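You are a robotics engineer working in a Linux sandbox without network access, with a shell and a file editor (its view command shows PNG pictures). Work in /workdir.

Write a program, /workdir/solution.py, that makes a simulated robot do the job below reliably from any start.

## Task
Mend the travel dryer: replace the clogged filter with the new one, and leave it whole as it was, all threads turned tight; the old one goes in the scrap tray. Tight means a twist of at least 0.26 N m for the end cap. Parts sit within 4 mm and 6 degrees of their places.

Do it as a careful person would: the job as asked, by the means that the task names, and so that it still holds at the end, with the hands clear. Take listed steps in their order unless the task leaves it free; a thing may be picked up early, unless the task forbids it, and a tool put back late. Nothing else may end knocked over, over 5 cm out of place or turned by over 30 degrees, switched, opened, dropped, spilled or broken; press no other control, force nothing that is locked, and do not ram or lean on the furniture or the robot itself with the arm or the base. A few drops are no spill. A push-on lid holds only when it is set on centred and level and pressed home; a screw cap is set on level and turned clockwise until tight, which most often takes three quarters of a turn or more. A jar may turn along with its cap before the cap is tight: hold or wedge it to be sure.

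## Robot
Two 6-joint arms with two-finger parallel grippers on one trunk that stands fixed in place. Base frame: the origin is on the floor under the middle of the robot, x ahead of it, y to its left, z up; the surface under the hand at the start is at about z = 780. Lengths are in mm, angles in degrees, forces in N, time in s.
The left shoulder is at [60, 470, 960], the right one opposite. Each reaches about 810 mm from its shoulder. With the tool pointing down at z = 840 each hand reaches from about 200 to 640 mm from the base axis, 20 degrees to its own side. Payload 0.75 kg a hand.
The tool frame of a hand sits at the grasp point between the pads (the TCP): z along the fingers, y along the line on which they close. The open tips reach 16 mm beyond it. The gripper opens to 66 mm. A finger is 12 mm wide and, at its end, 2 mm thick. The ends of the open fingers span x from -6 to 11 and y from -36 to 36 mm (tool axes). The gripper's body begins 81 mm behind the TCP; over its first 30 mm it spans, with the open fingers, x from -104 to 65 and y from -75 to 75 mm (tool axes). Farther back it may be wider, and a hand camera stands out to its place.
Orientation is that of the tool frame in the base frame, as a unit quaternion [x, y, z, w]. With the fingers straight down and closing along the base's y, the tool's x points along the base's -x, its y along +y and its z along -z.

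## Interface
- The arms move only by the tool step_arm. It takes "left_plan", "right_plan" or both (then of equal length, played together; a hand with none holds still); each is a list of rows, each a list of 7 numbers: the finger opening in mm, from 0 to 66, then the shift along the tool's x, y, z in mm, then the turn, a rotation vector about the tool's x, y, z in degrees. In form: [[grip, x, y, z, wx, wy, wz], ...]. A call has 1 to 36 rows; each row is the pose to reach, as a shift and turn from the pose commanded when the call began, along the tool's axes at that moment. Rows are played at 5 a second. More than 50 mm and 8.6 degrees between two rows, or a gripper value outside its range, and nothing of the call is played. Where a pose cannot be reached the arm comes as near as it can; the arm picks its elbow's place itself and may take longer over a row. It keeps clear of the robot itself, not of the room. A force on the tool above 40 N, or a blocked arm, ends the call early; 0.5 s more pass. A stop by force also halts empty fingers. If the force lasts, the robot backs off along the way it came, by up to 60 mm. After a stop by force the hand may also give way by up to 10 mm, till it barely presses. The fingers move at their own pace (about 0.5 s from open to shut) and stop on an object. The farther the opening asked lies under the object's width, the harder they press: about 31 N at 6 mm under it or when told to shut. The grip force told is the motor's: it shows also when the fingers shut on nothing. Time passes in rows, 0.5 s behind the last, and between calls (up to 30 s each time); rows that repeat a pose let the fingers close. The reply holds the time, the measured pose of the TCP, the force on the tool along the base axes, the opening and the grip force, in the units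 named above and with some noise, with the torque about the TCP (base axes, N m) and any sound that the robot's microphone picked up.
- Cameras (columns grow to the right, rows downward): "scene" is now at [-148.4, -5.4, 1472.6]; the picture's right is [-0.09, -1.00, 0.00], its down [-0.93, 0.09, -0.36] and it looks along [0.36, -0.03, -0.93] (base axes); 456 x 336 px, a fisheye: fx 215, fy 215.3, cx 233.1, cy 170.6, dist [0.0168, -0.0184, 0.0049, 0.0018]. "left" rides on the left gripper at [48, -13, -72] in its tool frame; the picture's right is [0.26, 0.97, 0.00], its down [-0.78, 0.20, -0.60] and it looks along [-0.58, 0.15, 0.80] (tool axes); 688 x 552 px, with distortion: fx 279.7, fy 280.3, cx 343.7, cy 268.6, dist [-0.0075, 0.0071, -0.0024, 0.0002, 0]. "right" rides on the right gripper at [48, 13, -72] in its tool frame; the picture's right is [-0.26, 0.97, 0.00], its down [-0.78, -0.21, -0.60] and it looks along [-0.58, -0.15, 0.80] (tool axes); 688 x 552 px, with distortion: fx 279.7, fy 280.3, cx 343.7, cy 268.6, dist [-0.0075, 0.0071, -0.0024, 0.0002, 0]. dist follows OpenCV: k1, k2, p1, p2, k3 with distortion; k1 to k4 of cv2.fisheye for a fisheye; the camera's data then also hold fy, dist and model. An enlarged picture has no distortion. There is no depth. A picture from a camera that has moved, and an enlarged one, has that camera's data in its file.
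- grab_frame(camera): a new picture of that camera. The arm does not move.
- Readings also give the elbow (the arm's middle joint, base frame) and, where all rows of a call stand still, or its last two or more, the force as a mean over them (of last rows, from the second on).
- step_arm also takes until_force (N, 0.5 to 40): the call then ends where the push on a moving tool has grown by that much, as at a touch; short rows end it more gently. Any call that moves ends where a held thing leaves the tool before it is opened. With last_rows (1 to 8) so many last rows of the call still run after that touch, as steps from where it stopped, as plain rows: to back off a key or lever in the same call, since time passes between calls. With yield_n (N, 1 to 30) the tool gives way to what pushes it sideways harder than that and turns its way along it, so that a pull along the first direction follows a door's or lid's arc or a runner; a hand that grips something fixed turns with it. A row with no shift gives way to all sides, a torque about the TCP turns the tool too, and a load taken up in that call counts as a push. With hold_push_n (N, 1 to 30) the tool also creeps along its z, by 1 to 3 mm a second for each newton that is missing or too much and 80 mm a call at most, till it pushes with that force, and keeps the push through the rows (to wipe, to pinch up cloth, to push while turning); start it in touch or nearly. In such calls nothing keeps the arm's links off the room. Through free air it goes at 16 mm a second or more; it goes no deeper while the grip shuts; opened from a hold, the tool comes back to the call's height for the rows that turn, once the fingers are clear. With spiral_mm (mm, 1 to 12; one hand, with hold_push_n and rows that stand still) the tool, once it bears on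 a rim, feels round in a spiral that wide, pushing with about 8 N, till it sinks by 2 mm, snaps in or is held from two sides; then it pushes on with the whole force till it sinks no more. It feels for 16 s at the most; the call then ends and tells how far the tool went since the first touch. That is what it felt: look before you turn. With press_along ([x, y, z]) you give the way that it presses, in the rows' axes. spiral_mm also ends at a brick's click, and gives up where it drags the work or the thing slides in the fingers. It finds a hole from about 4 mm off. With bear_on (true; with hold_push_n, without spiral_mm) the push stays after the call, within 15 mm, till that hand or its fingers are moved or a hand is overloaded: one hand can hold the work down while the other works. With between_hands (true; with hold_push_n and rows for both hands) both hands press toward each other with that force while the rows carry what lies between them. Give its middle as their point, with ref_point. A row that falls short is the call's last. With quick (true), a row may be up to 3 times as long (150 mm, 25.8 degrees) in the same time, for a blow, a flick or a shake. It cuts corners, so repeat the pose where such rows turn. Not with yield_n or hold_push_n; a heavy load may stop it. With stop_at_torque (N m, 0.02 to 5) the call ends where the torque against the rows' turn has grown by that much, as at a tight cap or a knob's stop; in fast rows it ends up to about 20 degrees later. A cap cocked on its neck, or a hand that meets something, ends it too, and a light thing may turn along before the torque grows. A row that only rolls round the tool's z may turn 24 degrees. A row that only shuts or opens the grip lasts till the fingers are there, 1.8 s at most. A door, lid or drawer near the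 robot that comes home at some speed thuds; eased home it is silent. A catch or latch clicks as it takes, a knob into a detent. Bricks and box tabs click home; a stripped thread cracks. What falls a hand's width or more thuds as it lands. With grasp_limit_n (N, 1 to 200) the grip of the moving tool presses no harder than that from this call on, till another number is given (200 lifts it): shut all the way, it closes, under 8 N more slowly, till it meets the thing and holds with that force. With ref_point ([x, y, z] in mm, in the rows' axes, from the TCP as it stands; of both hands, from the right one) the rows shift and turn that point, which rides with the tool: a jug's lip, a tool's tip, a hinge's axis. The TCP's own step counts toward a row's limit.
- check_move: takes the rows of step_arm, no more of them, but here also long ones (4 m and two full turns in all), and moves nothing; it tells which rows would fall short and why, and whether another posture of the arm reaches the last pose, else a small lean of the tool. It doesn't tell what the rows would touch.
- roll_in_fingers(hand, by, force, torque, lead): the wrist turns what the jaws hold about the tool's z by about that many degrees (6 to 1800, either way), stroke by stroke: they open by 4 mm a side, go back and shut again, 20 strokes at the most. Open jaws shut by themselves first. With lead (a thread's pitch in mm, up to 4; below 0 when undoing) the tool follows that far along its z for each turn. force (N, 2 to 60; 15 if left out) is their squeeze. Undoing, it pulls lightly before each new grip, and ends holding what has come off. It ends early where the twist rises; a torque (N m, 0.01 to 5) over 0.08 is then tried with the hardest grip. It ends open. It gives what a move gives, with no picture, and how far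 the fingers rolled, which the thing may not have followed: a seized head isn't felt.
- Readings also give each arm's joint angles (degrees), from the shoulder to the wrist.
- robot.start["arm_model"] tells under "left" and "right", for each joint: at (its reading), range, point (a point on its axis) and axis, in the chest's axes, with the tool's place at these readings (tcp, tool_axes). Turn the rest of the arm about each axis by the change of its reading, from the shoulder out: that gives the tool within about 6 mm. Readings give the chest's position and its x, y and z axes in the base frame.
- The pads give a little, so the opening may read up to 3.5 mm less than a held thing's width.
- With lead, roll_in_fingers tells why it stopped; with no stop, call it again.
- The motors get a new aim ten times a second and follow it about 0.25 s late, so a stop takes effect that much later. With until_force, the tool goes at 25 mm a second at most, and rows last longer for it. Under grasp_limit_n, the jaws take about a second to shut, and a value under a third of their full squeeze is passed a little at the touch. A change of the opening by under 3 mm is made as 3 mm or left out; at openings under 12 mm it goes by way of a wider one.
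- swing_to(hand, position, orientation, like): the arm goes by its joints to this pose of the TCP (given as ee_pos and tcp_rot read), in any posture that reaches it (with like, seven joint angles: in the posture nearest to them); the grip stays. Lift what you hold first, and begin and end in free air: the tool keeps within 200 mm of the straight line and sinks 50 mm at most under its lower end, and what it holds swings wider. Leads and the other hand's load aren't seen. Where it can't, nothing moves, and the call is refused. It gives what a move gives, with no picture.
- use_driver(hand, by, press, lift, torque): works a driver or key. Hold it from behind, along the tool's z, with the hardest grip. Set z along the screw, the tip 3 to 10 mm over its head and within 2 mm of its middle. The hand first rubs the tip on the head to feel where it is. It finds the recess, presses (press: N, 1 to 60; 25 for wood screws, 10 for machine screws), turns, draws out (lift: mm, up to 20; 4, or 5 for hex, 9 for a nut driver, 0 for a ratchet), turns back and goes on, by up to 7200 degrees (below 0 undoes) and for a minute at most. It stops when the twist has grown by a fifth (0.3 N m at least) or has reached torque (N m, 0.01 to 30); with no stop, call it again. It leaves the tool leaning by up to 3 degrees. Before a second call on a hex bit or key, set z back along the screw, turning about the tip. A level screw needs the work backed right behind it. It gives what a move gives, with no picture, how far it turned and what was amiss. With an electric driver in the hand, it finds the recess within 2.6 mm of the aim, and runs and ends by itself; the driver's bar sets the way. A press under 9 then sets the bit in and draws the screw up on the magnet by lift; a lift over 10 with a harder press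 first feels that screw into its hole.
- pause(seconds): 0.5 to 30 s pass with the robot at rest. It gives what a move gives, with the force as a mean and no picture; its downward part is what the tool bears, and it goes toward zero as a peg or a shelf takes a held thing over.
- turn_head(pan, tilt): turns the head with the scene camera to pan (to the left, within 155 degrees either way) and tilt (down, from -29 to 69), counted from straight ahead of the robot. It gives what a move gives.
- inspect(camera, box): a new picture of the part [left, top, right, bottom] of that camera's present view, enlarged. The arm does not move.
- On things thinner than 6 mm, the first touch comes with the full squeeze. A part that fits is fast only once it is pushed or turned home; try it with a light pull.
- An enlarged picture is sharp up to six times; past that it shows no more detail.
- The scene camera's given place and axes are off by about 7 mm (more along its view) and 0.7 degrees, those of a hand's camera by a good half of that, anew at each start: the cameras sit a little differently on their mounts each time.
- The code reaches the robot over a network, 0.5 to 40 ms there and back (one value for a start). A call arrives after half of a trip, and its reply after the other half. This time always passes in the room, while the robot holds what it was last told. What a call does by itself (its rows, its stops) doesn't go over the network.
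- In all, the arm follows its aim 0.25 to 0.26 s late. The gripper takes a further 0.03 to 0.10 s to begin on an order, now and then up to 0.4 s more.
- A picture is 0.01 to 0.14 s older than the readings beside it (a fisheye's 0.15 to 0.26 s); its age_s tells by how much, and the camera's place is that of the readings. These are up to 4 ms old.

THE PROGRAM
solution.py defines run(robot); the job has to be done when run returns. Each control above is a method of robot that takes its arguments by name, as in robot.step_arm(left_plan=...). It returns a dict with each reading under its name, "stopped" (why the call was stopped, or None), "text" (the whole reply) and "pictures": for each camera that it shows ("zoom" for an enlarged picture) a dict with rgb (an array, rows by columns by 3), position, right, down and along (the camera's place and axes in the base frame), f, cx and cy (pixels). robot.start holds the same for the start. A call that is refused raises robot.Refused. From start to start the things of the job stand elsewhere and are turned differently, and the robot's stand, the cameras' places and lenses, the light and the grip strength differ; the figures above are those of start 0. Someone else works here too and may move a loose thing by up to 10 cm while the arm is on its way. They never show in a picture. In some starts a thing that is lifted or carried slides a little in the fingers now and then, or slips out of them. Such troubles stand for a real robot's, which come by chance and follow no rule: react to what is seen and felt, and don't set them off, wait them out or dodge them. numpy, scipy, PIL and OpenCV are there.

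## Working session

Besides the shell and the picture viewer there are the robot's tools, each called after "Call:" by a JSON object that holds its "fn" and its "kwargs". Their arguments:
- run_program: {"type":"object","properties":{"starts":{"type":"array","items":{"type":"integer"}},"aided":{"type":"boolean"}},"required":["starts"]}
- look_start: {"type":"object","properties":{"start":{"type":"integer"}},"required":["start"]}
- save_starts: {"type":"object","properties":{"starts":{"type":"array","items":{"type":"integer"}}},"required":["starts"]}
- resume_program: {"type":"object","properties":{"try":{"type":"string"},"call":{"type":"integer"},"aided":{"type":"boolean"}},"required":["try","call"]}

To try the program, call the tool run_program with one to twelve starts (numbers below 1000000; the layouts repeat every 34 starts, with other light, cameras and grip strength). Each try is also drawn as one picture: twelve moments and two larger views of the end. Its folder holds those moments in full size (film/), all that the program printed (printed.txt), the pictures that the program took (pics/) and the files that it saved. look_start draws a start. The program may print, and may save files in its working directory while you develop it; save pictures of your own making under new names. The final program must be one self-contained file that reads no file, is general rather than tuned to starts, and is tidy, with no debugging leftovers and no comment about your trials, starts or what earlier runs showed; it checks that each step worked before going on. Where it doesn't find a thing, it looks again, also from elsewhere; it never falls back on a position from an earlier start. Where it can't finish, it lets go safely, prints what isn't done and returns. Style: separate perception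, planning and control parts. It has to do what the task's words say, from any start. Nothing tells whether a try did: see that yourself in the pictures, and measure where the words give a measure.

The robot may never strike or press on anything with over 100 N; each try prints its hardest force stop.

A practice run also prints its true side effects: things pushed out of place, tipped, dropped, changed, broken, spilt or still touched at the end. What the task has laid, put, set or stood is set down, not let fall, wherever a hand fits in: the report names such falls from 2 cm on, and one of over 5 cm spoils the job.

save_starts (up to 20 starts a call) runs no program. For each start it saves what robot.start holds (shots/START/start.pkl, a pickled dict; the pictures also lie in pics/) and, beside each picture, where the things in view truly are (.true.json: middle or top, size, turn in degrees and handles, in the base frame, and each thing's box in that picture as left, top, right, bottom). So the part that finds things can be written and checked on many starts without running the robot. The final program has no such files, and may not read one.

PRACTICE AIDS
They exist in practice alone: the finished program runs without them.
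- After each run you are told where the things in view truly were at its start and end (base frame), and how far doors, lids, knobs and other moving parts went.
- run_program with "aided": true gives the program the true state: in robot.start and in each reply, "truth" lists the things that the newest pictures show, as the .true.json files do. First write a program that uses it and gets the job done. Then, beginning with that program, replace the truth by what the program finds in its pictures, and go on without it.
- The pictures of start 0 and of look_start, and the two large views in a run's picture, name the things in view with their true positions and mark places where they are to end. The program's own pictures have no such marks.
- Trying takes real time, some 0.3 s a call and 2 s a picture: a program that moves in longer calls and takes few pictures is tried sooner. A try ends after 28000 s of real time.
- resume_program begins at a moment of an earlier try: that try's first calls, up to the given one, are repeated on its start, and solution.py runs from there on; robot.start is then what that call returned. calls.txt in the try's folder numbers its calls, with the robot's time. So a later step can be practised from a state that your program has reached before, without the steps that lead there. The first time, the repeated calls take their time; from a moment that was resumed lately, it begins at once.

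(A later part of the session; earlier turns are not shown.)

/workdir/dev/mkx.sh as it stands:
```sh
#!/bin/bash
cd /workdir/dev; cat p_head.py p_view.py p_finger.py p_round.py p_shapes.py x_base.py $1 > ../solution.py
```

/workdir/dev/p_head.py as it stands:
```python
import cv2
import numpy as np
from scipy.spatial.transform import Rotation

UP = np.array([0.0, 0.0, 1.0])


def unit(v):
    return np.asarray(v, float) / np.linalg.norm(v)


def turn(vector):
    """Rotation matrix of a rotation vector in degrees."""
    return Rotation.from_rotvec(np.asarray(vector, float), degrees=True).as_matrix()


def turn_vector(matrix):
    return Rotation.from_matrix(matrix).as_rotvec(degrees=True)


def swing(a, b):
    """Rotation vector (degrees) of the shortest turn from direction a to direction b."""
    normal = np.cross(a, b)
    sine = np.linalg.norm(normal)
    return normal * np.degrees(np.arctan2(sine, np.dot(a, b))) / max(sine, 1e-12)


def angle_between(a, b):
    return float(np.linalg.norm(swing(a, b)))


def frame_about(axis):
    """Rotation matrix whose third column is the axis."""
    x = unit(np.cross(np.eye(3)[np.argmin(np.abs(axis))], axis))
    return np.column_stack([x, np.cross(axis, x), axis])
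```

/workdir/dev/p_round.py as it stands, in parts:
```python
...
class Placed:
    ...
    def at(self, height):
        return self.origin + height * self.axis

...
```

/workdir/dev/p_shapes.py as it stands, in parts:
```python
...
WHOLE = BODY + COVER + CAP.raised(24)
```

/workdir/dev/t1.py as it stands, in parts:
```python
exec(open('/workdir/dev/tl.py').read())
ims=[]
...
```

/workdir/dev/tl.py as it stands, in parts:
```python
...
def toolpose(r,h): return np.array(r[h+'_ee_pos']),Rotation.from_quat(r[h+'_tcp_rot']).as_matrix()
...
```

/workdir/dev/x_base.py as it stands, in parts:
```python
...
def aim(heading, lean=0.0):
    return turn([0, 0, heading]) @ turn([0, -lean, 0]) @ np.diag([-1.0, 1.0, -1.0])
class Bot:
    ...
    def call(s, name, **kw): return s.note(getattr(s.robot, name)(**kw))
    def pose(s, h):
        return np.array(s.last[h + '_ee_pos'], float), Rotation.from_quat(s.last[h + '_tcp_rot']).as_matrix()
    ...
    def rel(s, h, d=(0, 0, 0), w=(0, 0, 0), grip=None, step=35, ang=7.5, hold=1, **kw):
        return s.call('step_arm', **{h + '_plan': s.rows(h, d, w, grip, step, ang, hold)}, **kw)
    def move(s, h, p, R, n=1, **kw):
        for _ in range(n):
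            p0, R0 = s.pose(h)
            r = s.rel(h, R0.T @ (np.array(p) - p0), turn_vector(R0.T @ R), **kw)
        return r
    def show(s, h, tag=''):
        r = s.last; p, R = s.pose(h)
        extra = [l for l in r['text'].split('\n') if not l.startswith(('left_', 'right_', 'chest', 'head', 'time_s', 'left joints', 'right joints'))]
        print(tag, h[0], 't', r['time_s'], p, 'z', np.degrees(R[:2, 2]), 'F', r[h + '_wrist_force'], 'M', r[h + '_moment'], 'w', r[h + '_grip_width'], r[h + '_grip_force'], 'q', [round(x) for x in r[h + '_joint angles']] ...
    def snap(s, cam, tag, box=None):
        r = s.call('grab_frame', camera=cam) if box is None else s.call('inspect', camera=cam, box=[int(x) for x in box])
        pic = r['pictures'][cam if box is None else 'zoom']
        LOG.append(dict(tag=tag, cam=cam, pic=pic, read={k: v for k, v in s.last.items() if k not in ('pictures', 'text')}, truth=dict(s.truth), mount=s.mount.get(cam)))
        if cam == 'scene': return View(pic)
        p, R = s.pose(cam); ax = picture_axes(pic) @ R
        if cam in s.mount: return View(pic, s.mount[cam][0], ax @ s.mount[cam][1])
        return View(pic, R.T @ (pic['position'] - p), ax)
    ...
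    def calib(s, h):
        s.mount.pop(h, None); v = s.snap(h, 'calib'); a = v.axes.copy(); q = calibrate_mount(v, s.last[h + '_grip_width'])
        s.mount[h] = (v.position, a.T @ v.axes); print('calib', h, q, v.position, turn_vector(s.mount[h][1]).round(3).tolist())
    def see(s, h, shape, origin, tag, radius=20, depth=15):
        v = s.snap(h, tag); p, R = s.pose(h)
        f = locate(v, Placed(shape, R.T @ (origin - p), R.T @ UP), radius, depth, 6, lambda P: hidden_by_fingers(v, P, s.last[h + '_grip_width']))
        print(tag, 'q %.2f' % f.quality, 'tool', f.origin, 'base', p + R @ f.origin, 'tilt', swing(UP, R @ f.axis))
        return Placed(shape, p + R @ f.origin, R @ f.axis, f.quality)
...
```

View /tmp/v.png

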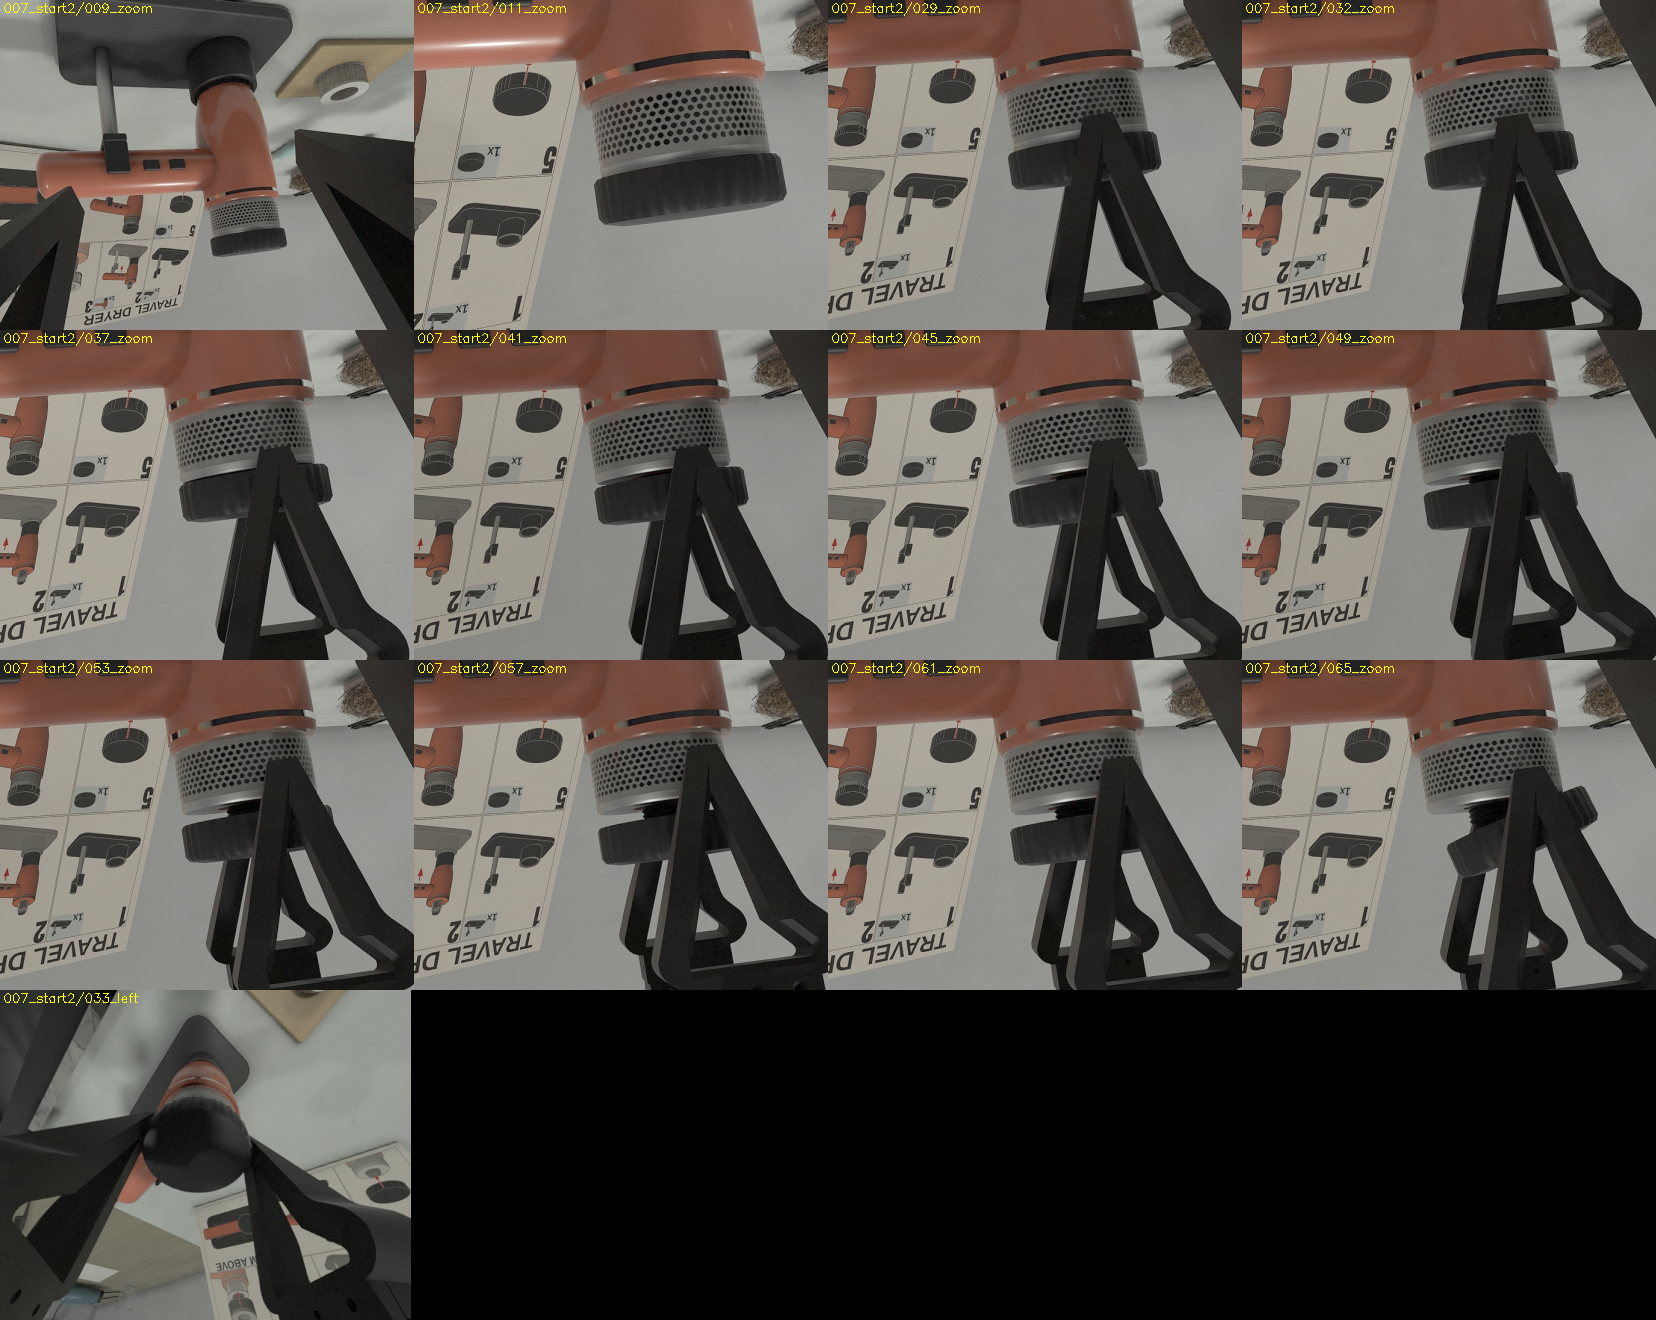

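```bash
cd /workdir
cat > dev/x2.py <<'E'
def go(b):
    D = []
    def rec(tag):
        p, R = b.pose('left'); D.append((tag, C[0].copy(), C[1].copy(), dict((k, v) for k, v in b.last.items() if k not in ('pictures', 'text'))))
        print(tag, b.last['time_s'], 'err', C[1].T @ (p - C[0]), turn_vector(C[1].T @ R), 'F', C[1].T @ b.last['left_wrist_force'])
    def step(d=(0, 0, 0), w=(0, 0, 0), **kw):
        b.rel('left', d, w, **kw); C[0] = C[0] + C[1] @ d; C[1] = C[1] @ turn(w); rec(str((tuple(d), tuple(w))))
    for P in ([330, 73, 1010], [410, 50, 1010]):
        R = aim(-55)
        b.call('swing_to', hand='left', position=P, orientation=list(map(float, Rotation.from_matrix(R).as_quat()))); b.show('left')
        C = [np.array(P, float), R]; rec('swing')
        b.call('pause', seconds=5); rec('pause')
        step((0, 20, 0)); step((0, -20, 0))
        for k in range(7): step((0, 1, 0))
        for k in range(7): step((0, -1, 0))
        step((20, 0, 0)); step((-20, 0, 0))
        for k in range(5): step((2, 0, 0))
        step((-10, 0, 0))
        step((0, 0, -30)); step((0, 0, 20))
        for k in range(3): step((0, 0, 3))
        for k in range(6): step((0, 0, -3))
        step((0, 0, 19))
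        step(w=(0, 0, 30)); step(w=(0, 0, -30)); step(w=(5, 0, 0)); step(w=(-5, 0, 0))
    pickle.dump((D, b.robot.start['arm_model']), open('fr.pkl', 'wb'))
E
dev/mkx.sh x2.py
```

```text
(no output)
```

Call:
{"fn": "run_program", "kwargs": {"starts": [3]}}

```text
start 3: the program ran to its end; ended at 91 s after 84 calls; force stops 0; side effects: none; picture: runs/008_start3/film.png
truly, at the start (base frame, mm): dryer stand middle [455.0, -83.0, 838.0], turned -77.0 degrees; cordless travel dryer middle [459.0, -103.0, 872.0], turned -77.0 degrees; new filter middle [397.0, 121.0, 799.0], turned -114.0 degrees; mesh cover middle [446.0, -44.0, 932.0], turned -77.0 degrees; end cap middle [446.0, -44.0, 952.0], turned -77.0 degrees; scrap tray top [351.0, -303.0, 784.0], turned -89.0 degrees; filter board middle [397.0, 121.0, 784.0], turned -114.0 degrees; scrap tray middle [351.0, -303.0, 793.0], turned -89.0 degrees; dryer leaflet middle [701.0, -109.0, 913.0], turned -90.0 degrees
truly, at the end (base frame, mm): dryer stand middle [455.0, -83.0, 838.0], turned -77.0 degrees; cordless travel dryer middle [459.0, -103.0, 872.0], turned -77.0 degrees; new filter middle [397.0, 121.0, 799.0], turned -114.0 degrees; mesh cover middle [446.0, -44.0, 932.0], turned -77.0 degrees; end cap middle [446.0, -44.0, 952.0], turned -77.0 degrees; scrap tray top [351.0, -303.0, 784.0], turned -89.0 degrees; filter board middle [397.0, 121.0, 784.0], turned -114.0 degrees; scrap tray middle [351.0, -303.0, 793.0], turned -89.0 degrees; dryer leaflet middle [701.0, -109.0, 913.0], turned -90.0 degrees; hairbrush middle [624.0, 240.0, 796.0], turned 1.0 degrees; hair clump middle [696.0, 242.0, 814.0]
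 (0, 0, 0)) 63.1 err [ 0.2  0.6 12. ] [0.2 1.4 0. ] F [-4.5  0.9 -2.4]
((0, -1, 0), (0, 0, 0)) 64.0 err [ 0.   1.5 12. ] [0.2 1.4 0. ] F [-5.1 -0.3 -1.9]
((0, -1, 0), (0, 0, 0)) 65.0 err [ 0.1  1.8 12. ] [0.2 1.4 0. ] F [ 4.5 -0.8  1.3]
((0, -1, 0), (0, 0, 0)) 65.9 err [-0.1  2.1 11.9] [0.2 1.4 0. ] F [4.1 0.3 1.6]
((0, -1, 0), (0, 0, 0)) 66.9 err [-0.2  1.2  9.4] [0.1 1.4 0. ] F [ 6.4 -0.8  2.2]
((0, -1, 0), (0, 0, 0)) 67.8 err [-0.4  1.7  9.4] [0.1 1.2 0.1] F [-4.   1.2 -1.9]
((20, 0, 0), (0, 0, 0)) 68.7 err [-1.4  0.1 19.5] [0.2 2.4 0.1] F [-10.2   1.   -2.1]
((-20, 0, 0), (0, 0, 0)) 69.7 err [ 0.5 -0.5  7.9] [0.1 1.2 0. ] F [ 8.  -1.   2.5]
((2, 0, 0), (0, 0, 0)) 70.6 err [-1.2 -0.8 19.2] [0.2 2.4 0.1] F [-9.2  1.1 -2.6]
((2, 0, 0), (0, 0, 0)) 71.5 err [-1.  -0.7 21. ] [0.1 2.5 0.1] F [-11.2   0.7  -2. ]
((2, 0, 0), (0, 0, 0)) 72.5 err [-0.5 -0.9 21. ] [0.1 2.5 0.1] F [-10.6   1.6  -2.9]
((2, 0, 0), (0, 0, 0)) 73.4 err [-0.5 -1.1 21.1] [0.1 2.5 0.1] F [-11.2   0.6  -2.4]
((2, 0, 0), (0, 0, 0)) 74.3 err [-0.5 -1.2 21.1] [0.1 2.5 0.1] F [-11.7   0.3  -1.9]
((-10, 0, 0), (0, 0, 0)) 75.3 err [ 1.1 -0.4  9.9] [0.1 1.1 0. ] F [ 8.7 -1.3  2.4]
((0, 0, -30), (0, 0, 0)) 76.0 err [ 1.5 -0.3 24.6] [0.1 1.1 0. ] F [2.4 0.3 0.2]
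((0, 0, 20), (0, 0, 0)) 77.0 err [-0.  -0.3 38.6] [0.1 2.5 0.1] F [-10.6   0.   -1.5]
((0, 0, 3), (0, 0, 0)) 78.0 err [ 0.3 -0.4 38.2] [0.1 2.5 0.1] F [-10.8   0.1  -2.5]
((0, 0, 3), (0, 0, 0)) 78.9 err [-0.3 -0.2 37.4] [0.1 2.5 0.1] F [-11.4   0.4  -2.1]
((0, 0, 3), (0, 0, 0)) 79.8 err [-0.2 -0.3 37.8] [0.1 2.5 0.1] F [-10.7   0.6  -2.8]
((0, 0, -3), (0, 0, 0)) 80.8 err [ 0.2 -0.2 36.1] [0.2 2.4 0.1] F [2.3 0.  2. ]
((0, 0, -3), (0, 0, 0)) 81.7 err [-0.5 -0.3 26.4] [0.1 1.2 0.1] F [ 7.3 -0.4  3.1]
((0, 0, -3), (0, 0, 0)) 82.6 err [ 0.5 -0.3 23.4] [0.1 1.2 0.1] F [ 8.6 -0.4  3.2]
((0, 0, -3), (0, 0, 0)) 83.6 err [ 0.6 -0.3 23.5] [0.1 1.1 0.1] F [ 8.2 -0.9  4. ]
((0, 0, -3), (0, 0, 0)) 84.5 err [ 0.8 -0.4 24. ] [0.1 1.2 0.1] F [ 7.8 -0.7  2.4]
((0, 0, -3), (0, 0, 0)) 85.5 err [ 0.8 -0.3 23.4] [0.1 1.2 0.1] F [ 8.5 -0.9  3. ]
((0, 0, 19), (0, 0, 0)) 86.4 err [ 0.5 -0.3 38.8] [0.1 2.5 0.1] F [-11.5  -0.1  -1.8]
((0, 0, 0), (0, 0, 30)) 87.9 err [ 0.  -0.5 37.8] [ 1.3  1.8 -0.1] F [-9.3  6.4 -2.2]
((0, 0, 0), (0, 0, -30)) 89.5 err [ 0.4  0.1 33.8] [0.2 2.1 0.3] F [-8.3  0.8 -1.8]
((0, 0, 0), (5, 0, 0)) 90.4 err [ 1.   2.8 25.2] [ 0.   1.2 -0.4] F [ 8.1 -0.5  2.9]
((0, 0, 0), (-5, 0, 0)) 91.3 err [ 0.5  0.1 32.4] [0.4 2.  0.3] F [-5.8  0.9 -1.5]
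```

```bash
cd /workdir; head -52 runs/008_start3/printed.txt | cut -c1-200
```

```text
 l t 1.5 [329.5  71.7 993.7] z [-1.2  1.8] F [4.1, -6.7, 1.2] M [0.11, 0.09, 0.0] w 66.0 0.1 q [56, 27, 0, 65, 0, 91, 1] 
swing 1.5 err [-0.8 -1.2 16.3] [-0.1  2.1 -0.2] F [-7.8 -0.5 -1.2]
pause 7.0 err [-0.3 -1.1 15.9] [-0.1  2.1 -0.2] F [-6.3  0.6 -0.8]
((0, 20, 0), (0, 0, 0)) 8.0 err [-0.5  0.1 15.7] [ 0.   2.1 -0.3] F [-5.4 -0.3 -1. ]
((0, -20, 0), (0, 0, 0)) 8.9 err [-0.6  0.4 15.9] [-0.1  2.   0. ] F [-1.1  0.9  1.1]
((0, 1, 0), (0, 0, 0)) 9.9 err [-0.6 -0.6 15.6] [-0.1  1.8  0. ] F [-0.2  0.3  1.4]
((0, 1, 0), (0, 0, 0)) 10.8 err [-0.4 -0.4 15.2] [-0.1  1.8 -0.1] F [-1.2  0.9  0.9]
((0, 1, 0), (0, 0, 0)) 11.7 err [-0.5 -0.4 14.9] [-0.1  1.8 -0.2] F [-1.6 -0.1  0.8]
((0, 1, 0), (0, 0, 0)) 12.7 err [-0.8 -0.6 14.7] [-0.1  1.8 -0.2] F [-4.9 -0.3 -0.4]
((0, 1, 0), (0, 0, 0)) 13.6 err [-0.7 -1.5 14.7] [-0.1  1.8 -0.2] F [-4.6  0.2 -0.6]
((0, 1, 0), (0, 0, 0)) 14.5 err [-0.5 -1.7 14.7] [-0.1  1.8 -0.2] F [-5.7  0.4 -0.4]
((0, 1, 0), (0, 0, 0)) 15.5 err [-0.5 -1.8 14.7] [-0.1  1.8 -0.2] F [-4.3  0.2 -0.2]
((0, -1, 0), (0, 0, 0)) 16.4 err [-0.3 -0.8 14.7] [-0.1  1.8 -0.2] F [-4.3 -0.9 -0.8]
((0, -1, 0), (0, 0, 0)) 17.4 err [-0.2  0.2 14.6] [-0.1  1.8 -0.2] F [-5.6  0.3 -0.2]
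((0, -1, 0), (0, 0, 0)) 18.3 err [-0.3 -0.1 14.4] [-0.1  1.8 -0.2] F [-4.4  0.1 -1. ]
((0, -1, 0), (0, 0, 0)) 19.2 err [ 0.  -0.3 14.4] [-0.1  1.8 -0.2] F [-5.2  0.1 -0.7]
((0, -1, 0), (0, 0, 0)) 20.2 err [ 0.1  0.8 14.4] [-0.1  1.8 -0.2] F [-5.8 -0.2  0.3]
((0, -1, 0), (0, 0, 0)) 21.1 err [ 0.2  0.3 14.2] [-0.1  1.8 -0.2] F [-5.4 -0.7 -0.3]
((0, -1, 0), (0, 0, 0)) 22.0 err [ 0.2  1.3 14.1] [-0.1  1.8 -0.2] F [-3.8  0.4 -0.2]
((20, 0, 0), (0, 0, 0)) 23.0 err [-1.   0.5 15.2] [-0.1  2.  -0.2] F [-7.  -0.1 -0.7]
((-20, 0, 0), (0, 0, 0)) 23.9 err [ 1.9 -0.   7.7] [-0.1  1.  -0.2] F [5.  0.1 2.1]
((2, 0, 0), (0, 0, 0)) 24.8 err [-0.2  0.   7.6] [-0.1  1.  -0.2] F [2.  0.9 0.3]
((2, 0, 0), (0, 0, 0)) 25.8 err [ 0.1 -0.1 11.1] [-0.1  1.6 -0.2] F [-4.6 -0.7 -1.3]
((2, 0, 0), (0, 0, 0)) 26.7 err [-0.   0.  16.4] [-0.1  2.1 -0.2] F [-7.7  0.1 -1.5]
((2, 0, 0), (0, 0, 0)) 27.6 err [-0.3 -0.1 15.5] [-0.1  2.1 -0.2] F [-6.3 -0.2 -1.1]
((2, 0, 0), (0, 0, 0)) 28.6 err [-0.5  0.2 15.7] [-0.1  2.1 -0.2] F [-7.8  0.7 -1.7]
((-10, 0, 0), (0, 0, 0)) 29.5 err [ 3.5 -0.1  8.2] [-0.1  1.1 -0.2] F [5.8 0.  2.8]
((0, 0, -30), (0, 0, 0)) 30.4 err [1.9 0.1 8.3] [-0.1  1.  -0.2] F [ 6.3 -0.5  2.5]
((0, 0, 20), (0, 0, 0)) 31.4 err [ 0.  -1.2  4.7] [-0.1  0.8 -0.2] F [-1.8 -0.  -1.7]
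((0, 0, 3), (0, 0, 0)) 32.3 err [ 0.6 -0.9  5.9] [-0.1  1.  -0.2] F [-3.2  0.9 -2.5]
((0, 0, 3), (0, 0, 0)) 33.3 err [ 0.2 -1.3  5.2] [-0.1  1.  -0.2] F [-1.9 -0.1 -1.7]
((0, 0, 3), (0, 0, 0)) 34.2 err [ 0.2 -1.   5.4] [-0.1  1.  -0.2] F [-3.  -0.5 -2.3]
((0, 0, -3), (0, 0, 0)) 35.1 err [ 0.5 -1.   8.4] [-0.1  1.  -0.2] F [ 0.6 -0.   1.1]
((0, 0, -3), (0, 0, 0)) 36.1 err [ 1.9 -0.9 10.2] [-0.   1.4 -0.2] F [ 3.5 -0.1  2.3]
((0, 0, -3), (0, 0, 0)) 37.0 err [ 1.5 -1.1  9.5] [-0.1  1.3 -0.2] F [ 5.3 -0.3  2.3]
((0, 0, -3), (0, 0, 0)) 37.9 err [ 1.9 -1.   9.5] [-0.1  1.3 -0.2] F [4.3 0.9 2.6]
((0, 0, -3), (0, 0, 0)) 38.9 err [ 2.4 -1.2 11.7] [-0.1  1.5 -0.2] F [ 3.1 -0.3  2.1]
((0, 0, -3), (0, 0, 0)) 39.8 err [ 2.4 -1.  11.1] [-0.1  1.5 -0.2] F [ 4.1 -0.2  1.8]
((0, 0, 19), (0, 0, 0)) 40.8 err [1.4 0.1 8.5] [-0.   1.2 -0.2] F [-4.8 -0.3 -1.1]
((0, 0, 0), (0, 0, 30)) 42.3 err [ 1.3 -0.6  8.7] [ 0.5  1.1 -0.3] F [ 3.6 -2.1  1.7]
((0, 0, 0), (0, 0, -30)) 43.8 err [ 1.4 -0.4  8.6] [0.1 1.2 0.4] F [1.7 0.1 0.8]
((0, 0, 0), (5, 0, 0)) 44.9 err [1.  1.  7.7] [0.  1.3 0. ] F [-0.2 -0.7  0.4]
((0, 0, 0), (-5, 0, 0)) 45.8 err [ 1.  -0.3  8.4] [0.2 1.2 0. ] F [1.7 0.4 0.1]
 l t 47.3 [ 409.4   50.5 1001.5] z [-0.9  0.8] F [-5.2, 7.3, -1.9] M [-0.11, -0.02, 0.02] w 66.0 0.1 q [50, 48, 0, 26, 0, 108, -5] 
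swing 47.3 err [ 0.8 -0.2  8.5] [ 0.2  1.2 -0.1] F [ 9.  -0.1  1.9]
pause 52.8 err [ 0.4 -0.2  8.9] [ 0.2  1.3 -0.1] F [-0.5 -0.2 -0.9]
((0, 20, 0), (0, 0, 0)) 53.7 err [1.  1.7 9.6] [ 0.2  1.1 -0.2] F [ 8.5 -1.3  2. ]
((0, -20, 0), (0, 0, 0)) 54.7 err [-0.4 -1.2 18.4] [0.3 2.  0.4] F [-9.   0.7 -1.8]
((0, 1, 0), (0, 0, 0)) 55.6 err [-0.3 -1.6 18.6] [0.2 2.1 0.3] F [1.1 0.4 2.1]
((0, 1, 0), (0, 0, 0)) 56.5 err [-0.1 -2.1 18.3] [0.2 2.1 0.3] F [ 3.1 -0.2  1.6]
((0, 1, 0), (0, 0, 0)) 57.5 err [-0.1 -2.2 18.2] [0.2 2.1 0.2] F [ 1.3 -0.3  1.2]
((0, 1, 0), (0, 0, 0)) 58.4 err [ 0.1 -1.9 15.6] [0.2 1.8 0.2] F [6.  0.3 2.3]
```

```bash
cd /workdir; cat > dev/t2.py <<'E'
exec(open('/workdir/dev/tl.py').read())
from scipy.optimize import least_squares
D,AM=pickle.load(open('runs/008_start3/fr.pkl','rb'));m=AM['left']
def fk(q):
    p=np.array(m['tcp']);R=np.array(m['tool_axes']).T
    for j in (6,5,4,3,1,0):
        T=turn(unit(m['axis'][j])*(q[j]-m['at'][j]));c=np.array(m['point'][j]);p=c+T@(p-c);R=T@R
    return p+[0,0,960],R
def ik(p,R,q0):
    def r(x):
        a,B=fk(np.insert(x,2,0));return np.r_[a-p,turn_vector(B@R.T)*5]
    return least_squares(r,np.delete(q0,2)).x
pc=pm=None
for tag,cp,cR,r in D[:58]:
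    q=np.array(r['left_joint angles']);p,R=toolpose(r,'left')
    qc=ik(cp,cR,q);qm=ik(p,R,q)
    if pc is None: pc,pm=qc,qm
    print('%-24s'%tag.replace(' ',''),'dc',(qc-pc)[[0,1,2,4]],'dm',(qm-pm)[[0,1,2,4]],'m-c',qm-qc);pc,pm=qc,qm
print(fk(q)[0]-p, np.delete(q,2)-qm)
E
python3 dev/t2.py
```

```text
swing                    dc [0. 0. 0. 0.] dm [0. 0. 0. 0.] m-c [ 0.15  1.93  0.03 -0.03  0.15  0.38]
pause                    dc [ 0.  0. -0. -0.] dm [-0.01 -0.11  0.1   0.01] m-c [ 0.14  1.82  0.12 -0.03  0.16  0.37]
((0,20,0),(0,0,0))       dc [-2.39  0.03 -0.05  0.02] dm [-2.53  0.04 -0.1   0.01] m-c [-0.01  1.82  0.08 -0.02  0.15  0.33]
((0,-20,0),(0,0,0))      dc [ 2.39 -0.03  0.05 -0.02] dm [ 2.38 -0.05  0.12 -0.12] m-c [-0.01  1.81  0.14 -0.09  0.05 -0.03]
((0,1,0),(0,0,0))        dc [-0.12 -0.    0.   -0.  ] dm [-0.02 -0.13  0.15 -0.17] m-c [ 0.09  1.68  0.29 -0.05 -0.12  0.06]
((0,1,0),(0,0,0))        dc [-0.12 -0.    0.   -0.  ] dm [-0.14 -0.07  0.04  0.03] m-c [ 0.07  1.62  0.32 -0.05 -0.09  0.15]
((0,1,0),(0,0,0))        dc [-0.12 -0.    0.   -0.  ] dm [-0.12  0.02 -0.09  0.07] m-c [ 0.07  1.64  0.23 -0.05 -0.02  0.3 ]
((0,1,0),(0,0,0))        dc [-0.12 -0.    0.   -0.  ] dm [-0.1   0.08 -0.17  0.09] m-c [ 0.09  1.72  0.06 -0.06  0.07  0.32]
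((0,1,0),(0,0,0))        dc [-0.12 -0.    0.   -0.  ] dm [-0.01 -0.02  0.03 -0.01] m-c [ 0.2   1.7   0.09 -0.06  0.06  0.43]
((0,1,0),(0,0,0))        dc [-0.12 -0.    0.   -0.  ] dm [-0.1  -0.07  0.11 -0.04] m-c [ 0.23  1.63  0.2  -0.06  0.02  0.46]
((0,1,0),(0,0,0))        dc [-0.12 -0.    0.   -0.  ] dm [-0.1 -0.   0.  -0. ] m-c [ 0.24  1.63  0.2  -0.06  0.02  0.47]
((0,-1,0),(0,0,0))       dc [ 0.12  0.   -0.    0.  ] dm [ 0.   -0.03  0.05 -0.02] m-c [ 0.13  1.6   0.25 -0.06 -0.    0.36]
((0,-1,0),(0,0,0))       dc [ 0.12  0.   -0.    0.  ] dm [-0.01 -0.02  0.01  0.01] m-c [ 0.    1.58  0.27 -0.06  0.    0.23]
((0,-1,0),(0,0,0))       dc [ 0.12  0.   -0.    0.  ] dm [ 0.16  0.01 -0.05  0.04] m-c [ 0.04  1.58  0.22 -0.06  0.04  0.27]
((0,-1,0),(0,0,0))       dc [ 0.12  0.   -0.    0.  ] dm [ 0.13 -0.07  0.11 -0.04] m-c [ 0.06  1.51  0.33 -0.05  0.    0.29]
((0,-1,0),(0,0,0))       dc [ 0.12  0.   -0.    0.  ] dm [-0.01 -0.02  0.03 -0.01] m-c [-0.07  1.49  0.37 -0.05 -0.01  0.16]
((0,-1,0),(0,0,0))       dc [ 0.12  0.   -0.    0.  ] dm [ 0.17 -0.01 -0.03  0.03] m-c [-0.02  1.48  0.34 -0.05  0.02  0.21]
((0,-1,0),(0,0,0))       dc [ 0.12  0.   -0.    0.  ] dm [-0.   -0.   -0.02  0.02] m-c [-0.14  1.48  0.33 -0.05  0.04  0.09]
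((20,0,0),(0,0,0))       dc [ 0.03 -4.47  7.01 -2.54] dm [ 0.15 -4.08  6.71 -2.48] m-c [-0.03  1.88  0.02 -0.09  0.1   0.21]
((-20,0,0),(0,0,0))      dc [-0.03  4.47 -7.01  2.54] dm [ 0.05  2.96 -6.14  2.16] m-c [ 0.06  0.36  0.89 -0.12 -0.28  0.29]
((2,0,0),(0,0,0))        dc [ 0.   -0.46  0.74 -0.28] dm [-0.01  0.01 -0.04  0.03] m-c [ 0.05  0.84  0.11 -0.12  0.03  0.28]
((2,0,0),(0,0,0))        dc [ 0.   -0.46  0.73 -0.27] dm [-0.01 -0.02  0.7  -0.08] m-c [ 0.03  1.28  0.08 -0.05  0.22  0.26]
((2,0,0),(0,0,0))        dc [ 0.   -0.46  0.72 -0.27] dm [-0.02  0.02  1.   -0.5 ] m-c [ 0.01  1.76  0.36 -0.03 -0.01  0.24]
((2,0,0),(0,0,0))        dc [ 0.   -0.45  0.71 -0.26] dm [ 0.01 -0.41  0.48 -0.07] m-c [ 0.02  1.8   0.13 -0.03  0.17  0.25]
((2,0,0),(0,0,0))        dc [ 0.   -0.45  0.7  -0.26] dm [-0.03 -0.39  0.67 -0.27] m-c [-0.01  1.86  0.09 -0.03  0.16  0.22]
((-10,0,0),(0,0,0))      dc [-0.02  2.28 -3.61  1.33] dm [ 0.04  0.5  -2.24  0.72] m-c [ 0.05  0.07  1.46 -0.07 -0.45  0.28]
((0,0,-30),(0,0,0))      dc [-0.    0.45 -6.46  6.01] dm [-0.01  0.55 -6.6   5.95] m-c [ 0.04  0.17  1.32 -0.12 -0.52  0.26]
((0,0,20),(0,0,0))       dc [ 0.   -0.39  4.45 -4.07] dm [ 0.13  0.09  2.99 -3.24] m-c [ 0.18  0.65 -0.14 -0.07  0.31  0.4 ]
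((0,0,3),(0,0,0))        dc [ 0.   -0.03  0.62 -0.59] dm [-0.02 -0.05  0.88 -0.68] m-c [ 0.16  0.63  0.13 -0.12  0.22  0.39]
((0,0,3),(0,0,0))        dc [ 0.   -0.02  0.6  -0.58] dm [ 0.05  0.1   0.29 -0.38] m-c [ 0.21  0.74 -0.19 -0.12  0.43  0.44]
((0,0,3),(0,0,0))        dc [ 0.   -0.01  0.59 -0.58] dm [-0.04 -0.01  0.62 -0.61] m-c [ 0.17  0.75 -0.17 -0.12  0.4   0.39]
((0,0,-3),(0,0,0))       dc [-0.    0.01 -0.59  0.58] dm [ 0.01 -0.07  0.1  -0.04] m-c [ 0.17  0.67  0.53 -0.12 -0.22  0.4 ]
((0,0,-3),(0,0,0))       dc [-0.    0.02 -0.6   0.58] dm [-0.06  0.05 -0.3   0.71] m-c [ 0.11  0.7   0.83 -0.   -0.1   0.34]
((0,0,-3),(0,0,0))       dc [-0.    0.03 -0.62  0.59] dm [ 0.05  0.01 -0.72  0.61] m-c [ 0.16  0.68  0.73 -0.06 -0.08  0.39]
((0,0,-3),(0,0,0))       dc [-0.    0.03 -0.63  0.59] dm [-0.02 -0.08 -0.45  0.53] m-c [ 0.14  0.57  0.91 -0.06 -0.15  0.37]
((0,0,-3),(0,0,0))       dc [-0.    0.04 -0.64  0.6 ] dm [ 0.05  0.01 -0.16  0.31] m-c [ 0.19  0.54  1.39 -0.1  -0.43  0.42]
((0,0,-3),(0,0,0))       dc [-0.    0.05 -0.66  0.6 ] dm [-0.03  0.04 -0.75  0.71] m-c [ 0.17  0.52  1.29 -0.1  -0.33  0.39]
((0,0,19),(0,0,0))       dc [ 0.   -0.19  3.94 -3.75] dm [-0.17 -0.08  3.25 -3.48] m-c [-0.01  0.64  0.61 -0.01 -0.07  0.22]
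((0,0,0),(0,0,30))       dc [ 0.   -0.    0.   -0.01] dm [ 0.03  0.01  0.02 -0.03] m-c [ 0.02  0.65  0.63 -0.07 -0.08  0.28]
((0,0,0),(0,0,-30))      dc [-0.    0.   -0.    0.01] dm [-0.03  0.03 -0.07  0.08] m-c [-0.01  0.68  0.56  0.13 -0.01 -0.45]
((0,0,0),(5,0,0))        dc [-2.08  0.02  0.12 -0.02] dm [-2.12  0.13 -0.21  0.23] m-c [-0.05  0.79  0.23  0.01  0.24 -0.16]
((0,0,0),(-5,0,0))       dc [ 2.08 -0.02 -0.12  0.02] dm [ 2.06 -0.09  0.12 -0.22] m-c [-0.07  0.71  0.47  0.24 -0.01 -0.09]
swing                    dc [ -5.59  22.26 -39.09  16.82] dm [ -5.55  22.13 -38.95  16.84] m-c [-0.03  0.58  0.6   0.13  0.01  0.08]
pause                    dc [ 0. -0.  0. -0.] dm [ 0.03  0.55 -0.97  0.57] m-c [-0.    1.13 -0.37  0.07  0.58  0.09]
((0,20,0),(0,0,0))       dc [-2.08  1.65 -3.16  1.52] dm [-2.28  0.42 -0.66 -0.01] m-c [-0.21 -0.1   2.14  0.04 -0.94  0.04]
((0,-20,0),(0,0,0))      dc [ 2.08 -1.65  3.16 -1.52] dm [ 2.38 -0.07  1.9  -0.85] m-c [ 0.09  1.47  0.87  0.12 -0.28 -0.31]
((0,1,0),(0,0,0))        dc [-0.1   0.06 -0.12  0.06] dm [-0.03  0.07 -0.1   0.07] m-c [ 0.17  1.48  0.89  0.01 -0.27 -0.11]
((0,1,0),(0,0,0))        dc [-0.1   0.06 -0.12  0.06] dm [-0.06 -0.08  0.09 -0.01] m-c [ 0.21  1.34  1.1   0.01 -0.34 -0.07]
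((0,1,0),(0,0,0))        dc [-0.1   0.07 -0.12  0.06] dm [-0.09  0.07 -0.15  0.08] m-c [ 0.23  1.34  1.08  0.01 -0.32  0.05]
((0,1,0),(0,0,0))        dc [-0.1   0.07 -0.13  0.06] dm [-0.14 -0.2  -0.14  0.08] m-c [ 0.19  1.08  1.07  0.02 -0.29  0.02]
((0,1,0),(0,0,0))        dc [-0.1   0.07 -0.13  0.06] dm [-0.19 -0.03  0.24 -0.21] m-c [ 0.11  0.98  1.44  0.01 -0.56 -0.06]
((0,1,0),(0,0,0))        dc [-0.1   0.07 -0.14  0.06] dm [-0.1   0.2  -1.06  0.61] m-c [ 0.12  1.1   0.51  0.03 -0.02  0.1 ]
((0,1,0),(0,0,0))        dc [-0.1   0.07 -0.14  0.07] dm [-0.07 -0.04  0.08 -0.04] m-c [ 0.15  0.99  0.73  0.03 -0.13 -0.02]
((0,-1,0),(0,0,0))       dc [ 0.1  -0.07  0.14 -0.07] dm [-0.04 -0.21  0.08 -0.02] m-c [ 0.    0.85  0.67  0.1  -0.08  0.01]
((0,-1,0),(0,0,0))       dc [ 0.1  -0.07  0.14 -0.06] dm [-0.  -0.   0.1 -0.1] m-c [-0.1   0.92  0.64  0.1  -0.12 -0.1 ]
((0,-1,0),(0,0,0))       dc [ 0.1  -0.07  0.13 -0.06] dm [ 0.01  0.11 -0.21  0.1 ] m-c [-0.19  1.1   0.29  0.1   0.05 -0.19]
((0,-1,0),(0,0,0))       dc [ 0.1  -0.07  0.13 -0.06] dm [ 0.07 -0.06  0.12 -0.06] m-c [-0.22  1.11  0.28  0.1   0.05 -0.22]
((0,-1,0),(0,0,0))       dc [ 0.1  -0.07  0.12 -0.06] dm [ 0.07  0.06 -0.14  0.08] m-c [-0.25  1.24  0.02  0.1   0.19 -0.25]
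[-0.34 -0.09 -0.36] [ 0.07  0.1  -0.12 -0.09  0.13 -0.09]
```

```bash
cd /workdir
cat >> dev/x_base.py <<'E'
def settle(b, h, p, R, lat=0.5, vert=1.0, ang=0.5, n=14, step=35, quiet=False):
    H = []
    for k in range(n):
        b.move(h, p, R, step=step)
        p0, R0 = b.pose(h); e = p - p0; a = np.linalg.norm(turn_vector(R0.T @ R)); H.append('%.1f/%.1f/%.1f' % (np.hypot(*e[:2]), e[2], a))
        if np.hypot(*e[:2]) < lat and abs(e[2]) < vert and a < ang: break
    if not quiet: print('  settle', *H)
def to_cap(b, h, roll=0, height=41):
    cap = np.array(b.truth['end cap']['centre']); o = np.r_[cap[:2], 920]
    head = np.degrees(np.arctan2(cap[1] - (470 if h == 'left' else -470), cap[0] - 60))
    R = aim(head + roll)
    b.move(h, cap + R[:, 0] * 30 + [0, 0, 50], R, 2)
    f = b.see(h, WHOLE, o, 'cap')
    R = turn(swing(UP, f.axis)) @ R
    settle(b, h, f.at(65), R, 1, 2); f = b.see(h, WHOLE, f.origin, 'cap', 8, 8)
    settle(b, h, f.at(height), R, step=8); f = b.see(h, WHOLE, f.origin, 'cap', 8, 8)
    return f, R
E
cat > dev/x3.py <<'E'
def go(b):
    b.move('left', [330, 330, 1050], aim(0)); b.calib('left')
    b.move('right', [330, -230, 1050], aim(0)); b.calib('right')
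    f, R = to_cap(b, 'left')
    b.rel('left', grip=0, hold=4); b.show('left', 'closed')
    for k in range(10):
        b.rel('left', w=(0, 0, 2), hold=2); b.show('left', 'cw'); b.snap('left', 'cw')
        print('      ', np.round(turn_vector(R.T @ b.pose('left')[1])[2], 1), [(b.truth[n]['yaw'], b.truth[n]['centre']) for n in ('end cap', 'cordless travel dryer', 'dryer stand')])
    for k in range(12):
        b.rel('left', w=(0, 0, -3), hold=2); b.show('left', 'ccw'); b.snap('left', 'cw')
        print('      ', np.round(turn_vector(R.T @ b.pose('left')[1])[2], 1), [(b.truth[n]['yaw'], b.truth[n]['centre']) for n in ('end cap', 'cordless travel dryer', 'dryer stand')])
E
dev/mkx.sh x3.py
```

```text
(no output)
```

Call:
{"fn": "run_program", "kwargs": {"starts": [2], "aided": true}}

```text
start 2: the program ran to its end; ended at 48 s after 68 calls; force stops 0; side effects: td cap is still touched; picture: runs/009_start2/film.png
truly, at the start (base frame, mm): dryer stand middle [321.0, 34.0, 838.0], turned -83.0 degrees; cordless travel dryer middle [323.0, 14.0, 872.0], turned -83.0 degrees; new filter middle [316.0, 223.0, 799.0], turned -76.0 degrees; mesh cover middle [316.0, 73.0, 932.0], turned -83.0 degrees; end cap middle [316.0, 73.0, 952.0], turned -83.0 degrees; scrap tray top [319.0, -218.0, 784.0], turned -89.0 degrees; scrap tray middle [319.0, -218.0, 793.0], turned -89.0 degrees; filter board middle [316.0, 223.0, 784.0], turned -76.0 degrees
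truly, at the end (base frame, mm): dryer stand middle [321.0, 34.0, 838.0], turned -83.0 degrees; cordless travel dryer middle [324.0, 13.0, 874.0], turned -84.0 degrees; new filter middle [316.0, 223.0, 799.0], turned -76.0 degrees; mesh cover middle [318.0, 73.0, 934.0], turned -83.0 degrees; end cap middle [319.0, 73.0, 954.0], turned -59.0 degrees; scrap tray top [319.0, -218.0, 784.0], turned -89.0 degrees; filter board middle [316.0, 223.0, 784.0], turned -76.0 degrees; scrap tray middle [319.0, -218.0, 793.0], turned -89.0 degrees; dryer leaflet middle [669.0, 24.0, 913.0], turned -105.0 degrees; hairbrush middle [574.0, 340.0, 796.0], turned 1.0 degrees; hair clump middle [646.0, 342.0, 814.0]
.4 q [56, 23, 0, 77, 0, 80, -15] 
       14.3 [(-89.0, [319.0, 73.0, 953.0]), (-84.0, [323.0, 13.0, 872.0]), (-83.0, [321.0, 34.0, 838.0])]
ccw l t 37.9 [321.1  82.3 959.3] z [0.3 0.6] F [-0.4, 1.3, -0.9] M [0.05, -0.34, -0.31] w 54.4 29.4 q [56, 23, 0, 77, -1, 80, -14] 
       13.0 [(-88.0, [318.0, 72.0, 953.0]), (-83.0, [324.0, 13.0, 872.0]), (-83.0, [321.0, 34.0, 838.0])]
ccw l t 39.1 [319.6  81.7 959.5] z [0.3 0.9] F [0.4, 2.0, -0.1] M [0.09, -0.41, -0.53] w 54.3 30.0 q [57, 23, 0, 77, -1, 80, -12] 
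       11.6 [(-87.0, [316.0, 71.0, 953.0]), (-82.0, [324.0, 12.0, 872.0]), (-83.0, [321.0, 34.0, 838.0])]
ccw l t 40.2 [318.5  81.4 959.5] z [0.3 0.9] F [0.5, 1.2, 0.2] M [0.11, -0.2, -0.12] w 54.3 28.9 q [57, 23, 0, 77, -1, 81, -6] 
       6.0 [(-81.0, [316.0, 71.0, 954.0]), (-82.0, [323.0, 12.0, 873.0]), (-83.0, [321.0, 34.0, 838.0])]
ccw l t 41.4 [318.6  81.4 959.6] z [0.2 0.8] F [-0.2, 0.9, -0.2] M [0.06, -0.16, -0.12] w 54.3 29.1 q [57, 23, 0, 77, -1, 81, -3] 
       2.8 [(-78.0, [316.0, 71.0, 954.0]), (-82.0, [324.0, 12.0, 873.0]), (-83.0, [321.0, 34.0, 838.0])]
ccw l t 42.6 [318.7  81.5 959.7] z [0.2 0.8] F [0.7, -0.5, 1.2] M [0.22, -0.15, -0.08] w 54.3 29.8 q [57, 23, 0, 77, -1, 81, 0] 
       -0.3 [(-75.0, [317.0, 71.0, 954.0]), (-83.0, [324.0, 12.0, 873.0]), (-83.0, [321.0, 34.0, 838.0])]
ccw l t 43.8 [318.9  81.6 959.7] z [0.2 0.8] F [-0.1, 1.9, -0.3] M [0.15, -0.15, -0.03] w 54.3 29.4 q [57, 23, 0, 77, -1, 81, 3] 
       -3.3 [(-72.0, [317.0, 71.0, 954.0]), (-83.0, [324.0, 12.0, 873.0]), (-83.0, [321.0, 34.0, 838.0])]
ccw l t 44.9 [319.3  81.6 960. ] z [0.1 0.8] F [-0.4, 2.0, -0.2] M [0.13, -0.14, -0.06] w 54.3 29.0 q [56, 23, 0, 77, -1, 81, 6] 
       -6.4 [(-69.0, [318.0, 72.0, 954.0]), (-83.0, [324.0, 12.0, 873.0]), (-83.0, [321.0, 34.0, 838.0])]
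ccw l t 46.1 [319.5  81.7 960. ] z [0.1 0.8] F [-1.3, 1.3, -0.2] M [0.2, -0.16, -0.06] w 54.3 28.9 q [56, 23, 0, 77, -1, 81, 9] 
       -9.3 [(-66.0, [318.0, 72.0, 954.0]), (-83.0, [324.0, 13.0, 873.0]), (-83.0, [321.0, 34.0, 838.0])]
ccw l t 47.2 [319.6  81.8 960. ] z [0.1 0.8] F [0.1, 1.1, -0.4] M [0.17, -0.15, -0.07] w 54.3 29.3 q [56, 23, 0, 77, -1, 81, 12] 
       -12.4 [(-62.0, [319.0, 72.0, 954.0]), (-83.0, [324.0, 13.0, 873.0]), (-83.0, [321.0, 34.0, 838.0])]
ccw l t 48.4 [319.7  81.9 960. ] z [0.2 0.8] F [-0.3, -0.3, 0.7] M [0.21, -0.19, -0.05] w 54.3 29.3 q [56, 23, 0, 77, 0, 81, 15] 
       -15.5 [(-59.0, [319.0, 73.0, 954.0]), (-84.0, [324.0, 13.0, 874.0]), (-83.0, [321.0, 34.0, 838.0])]
```

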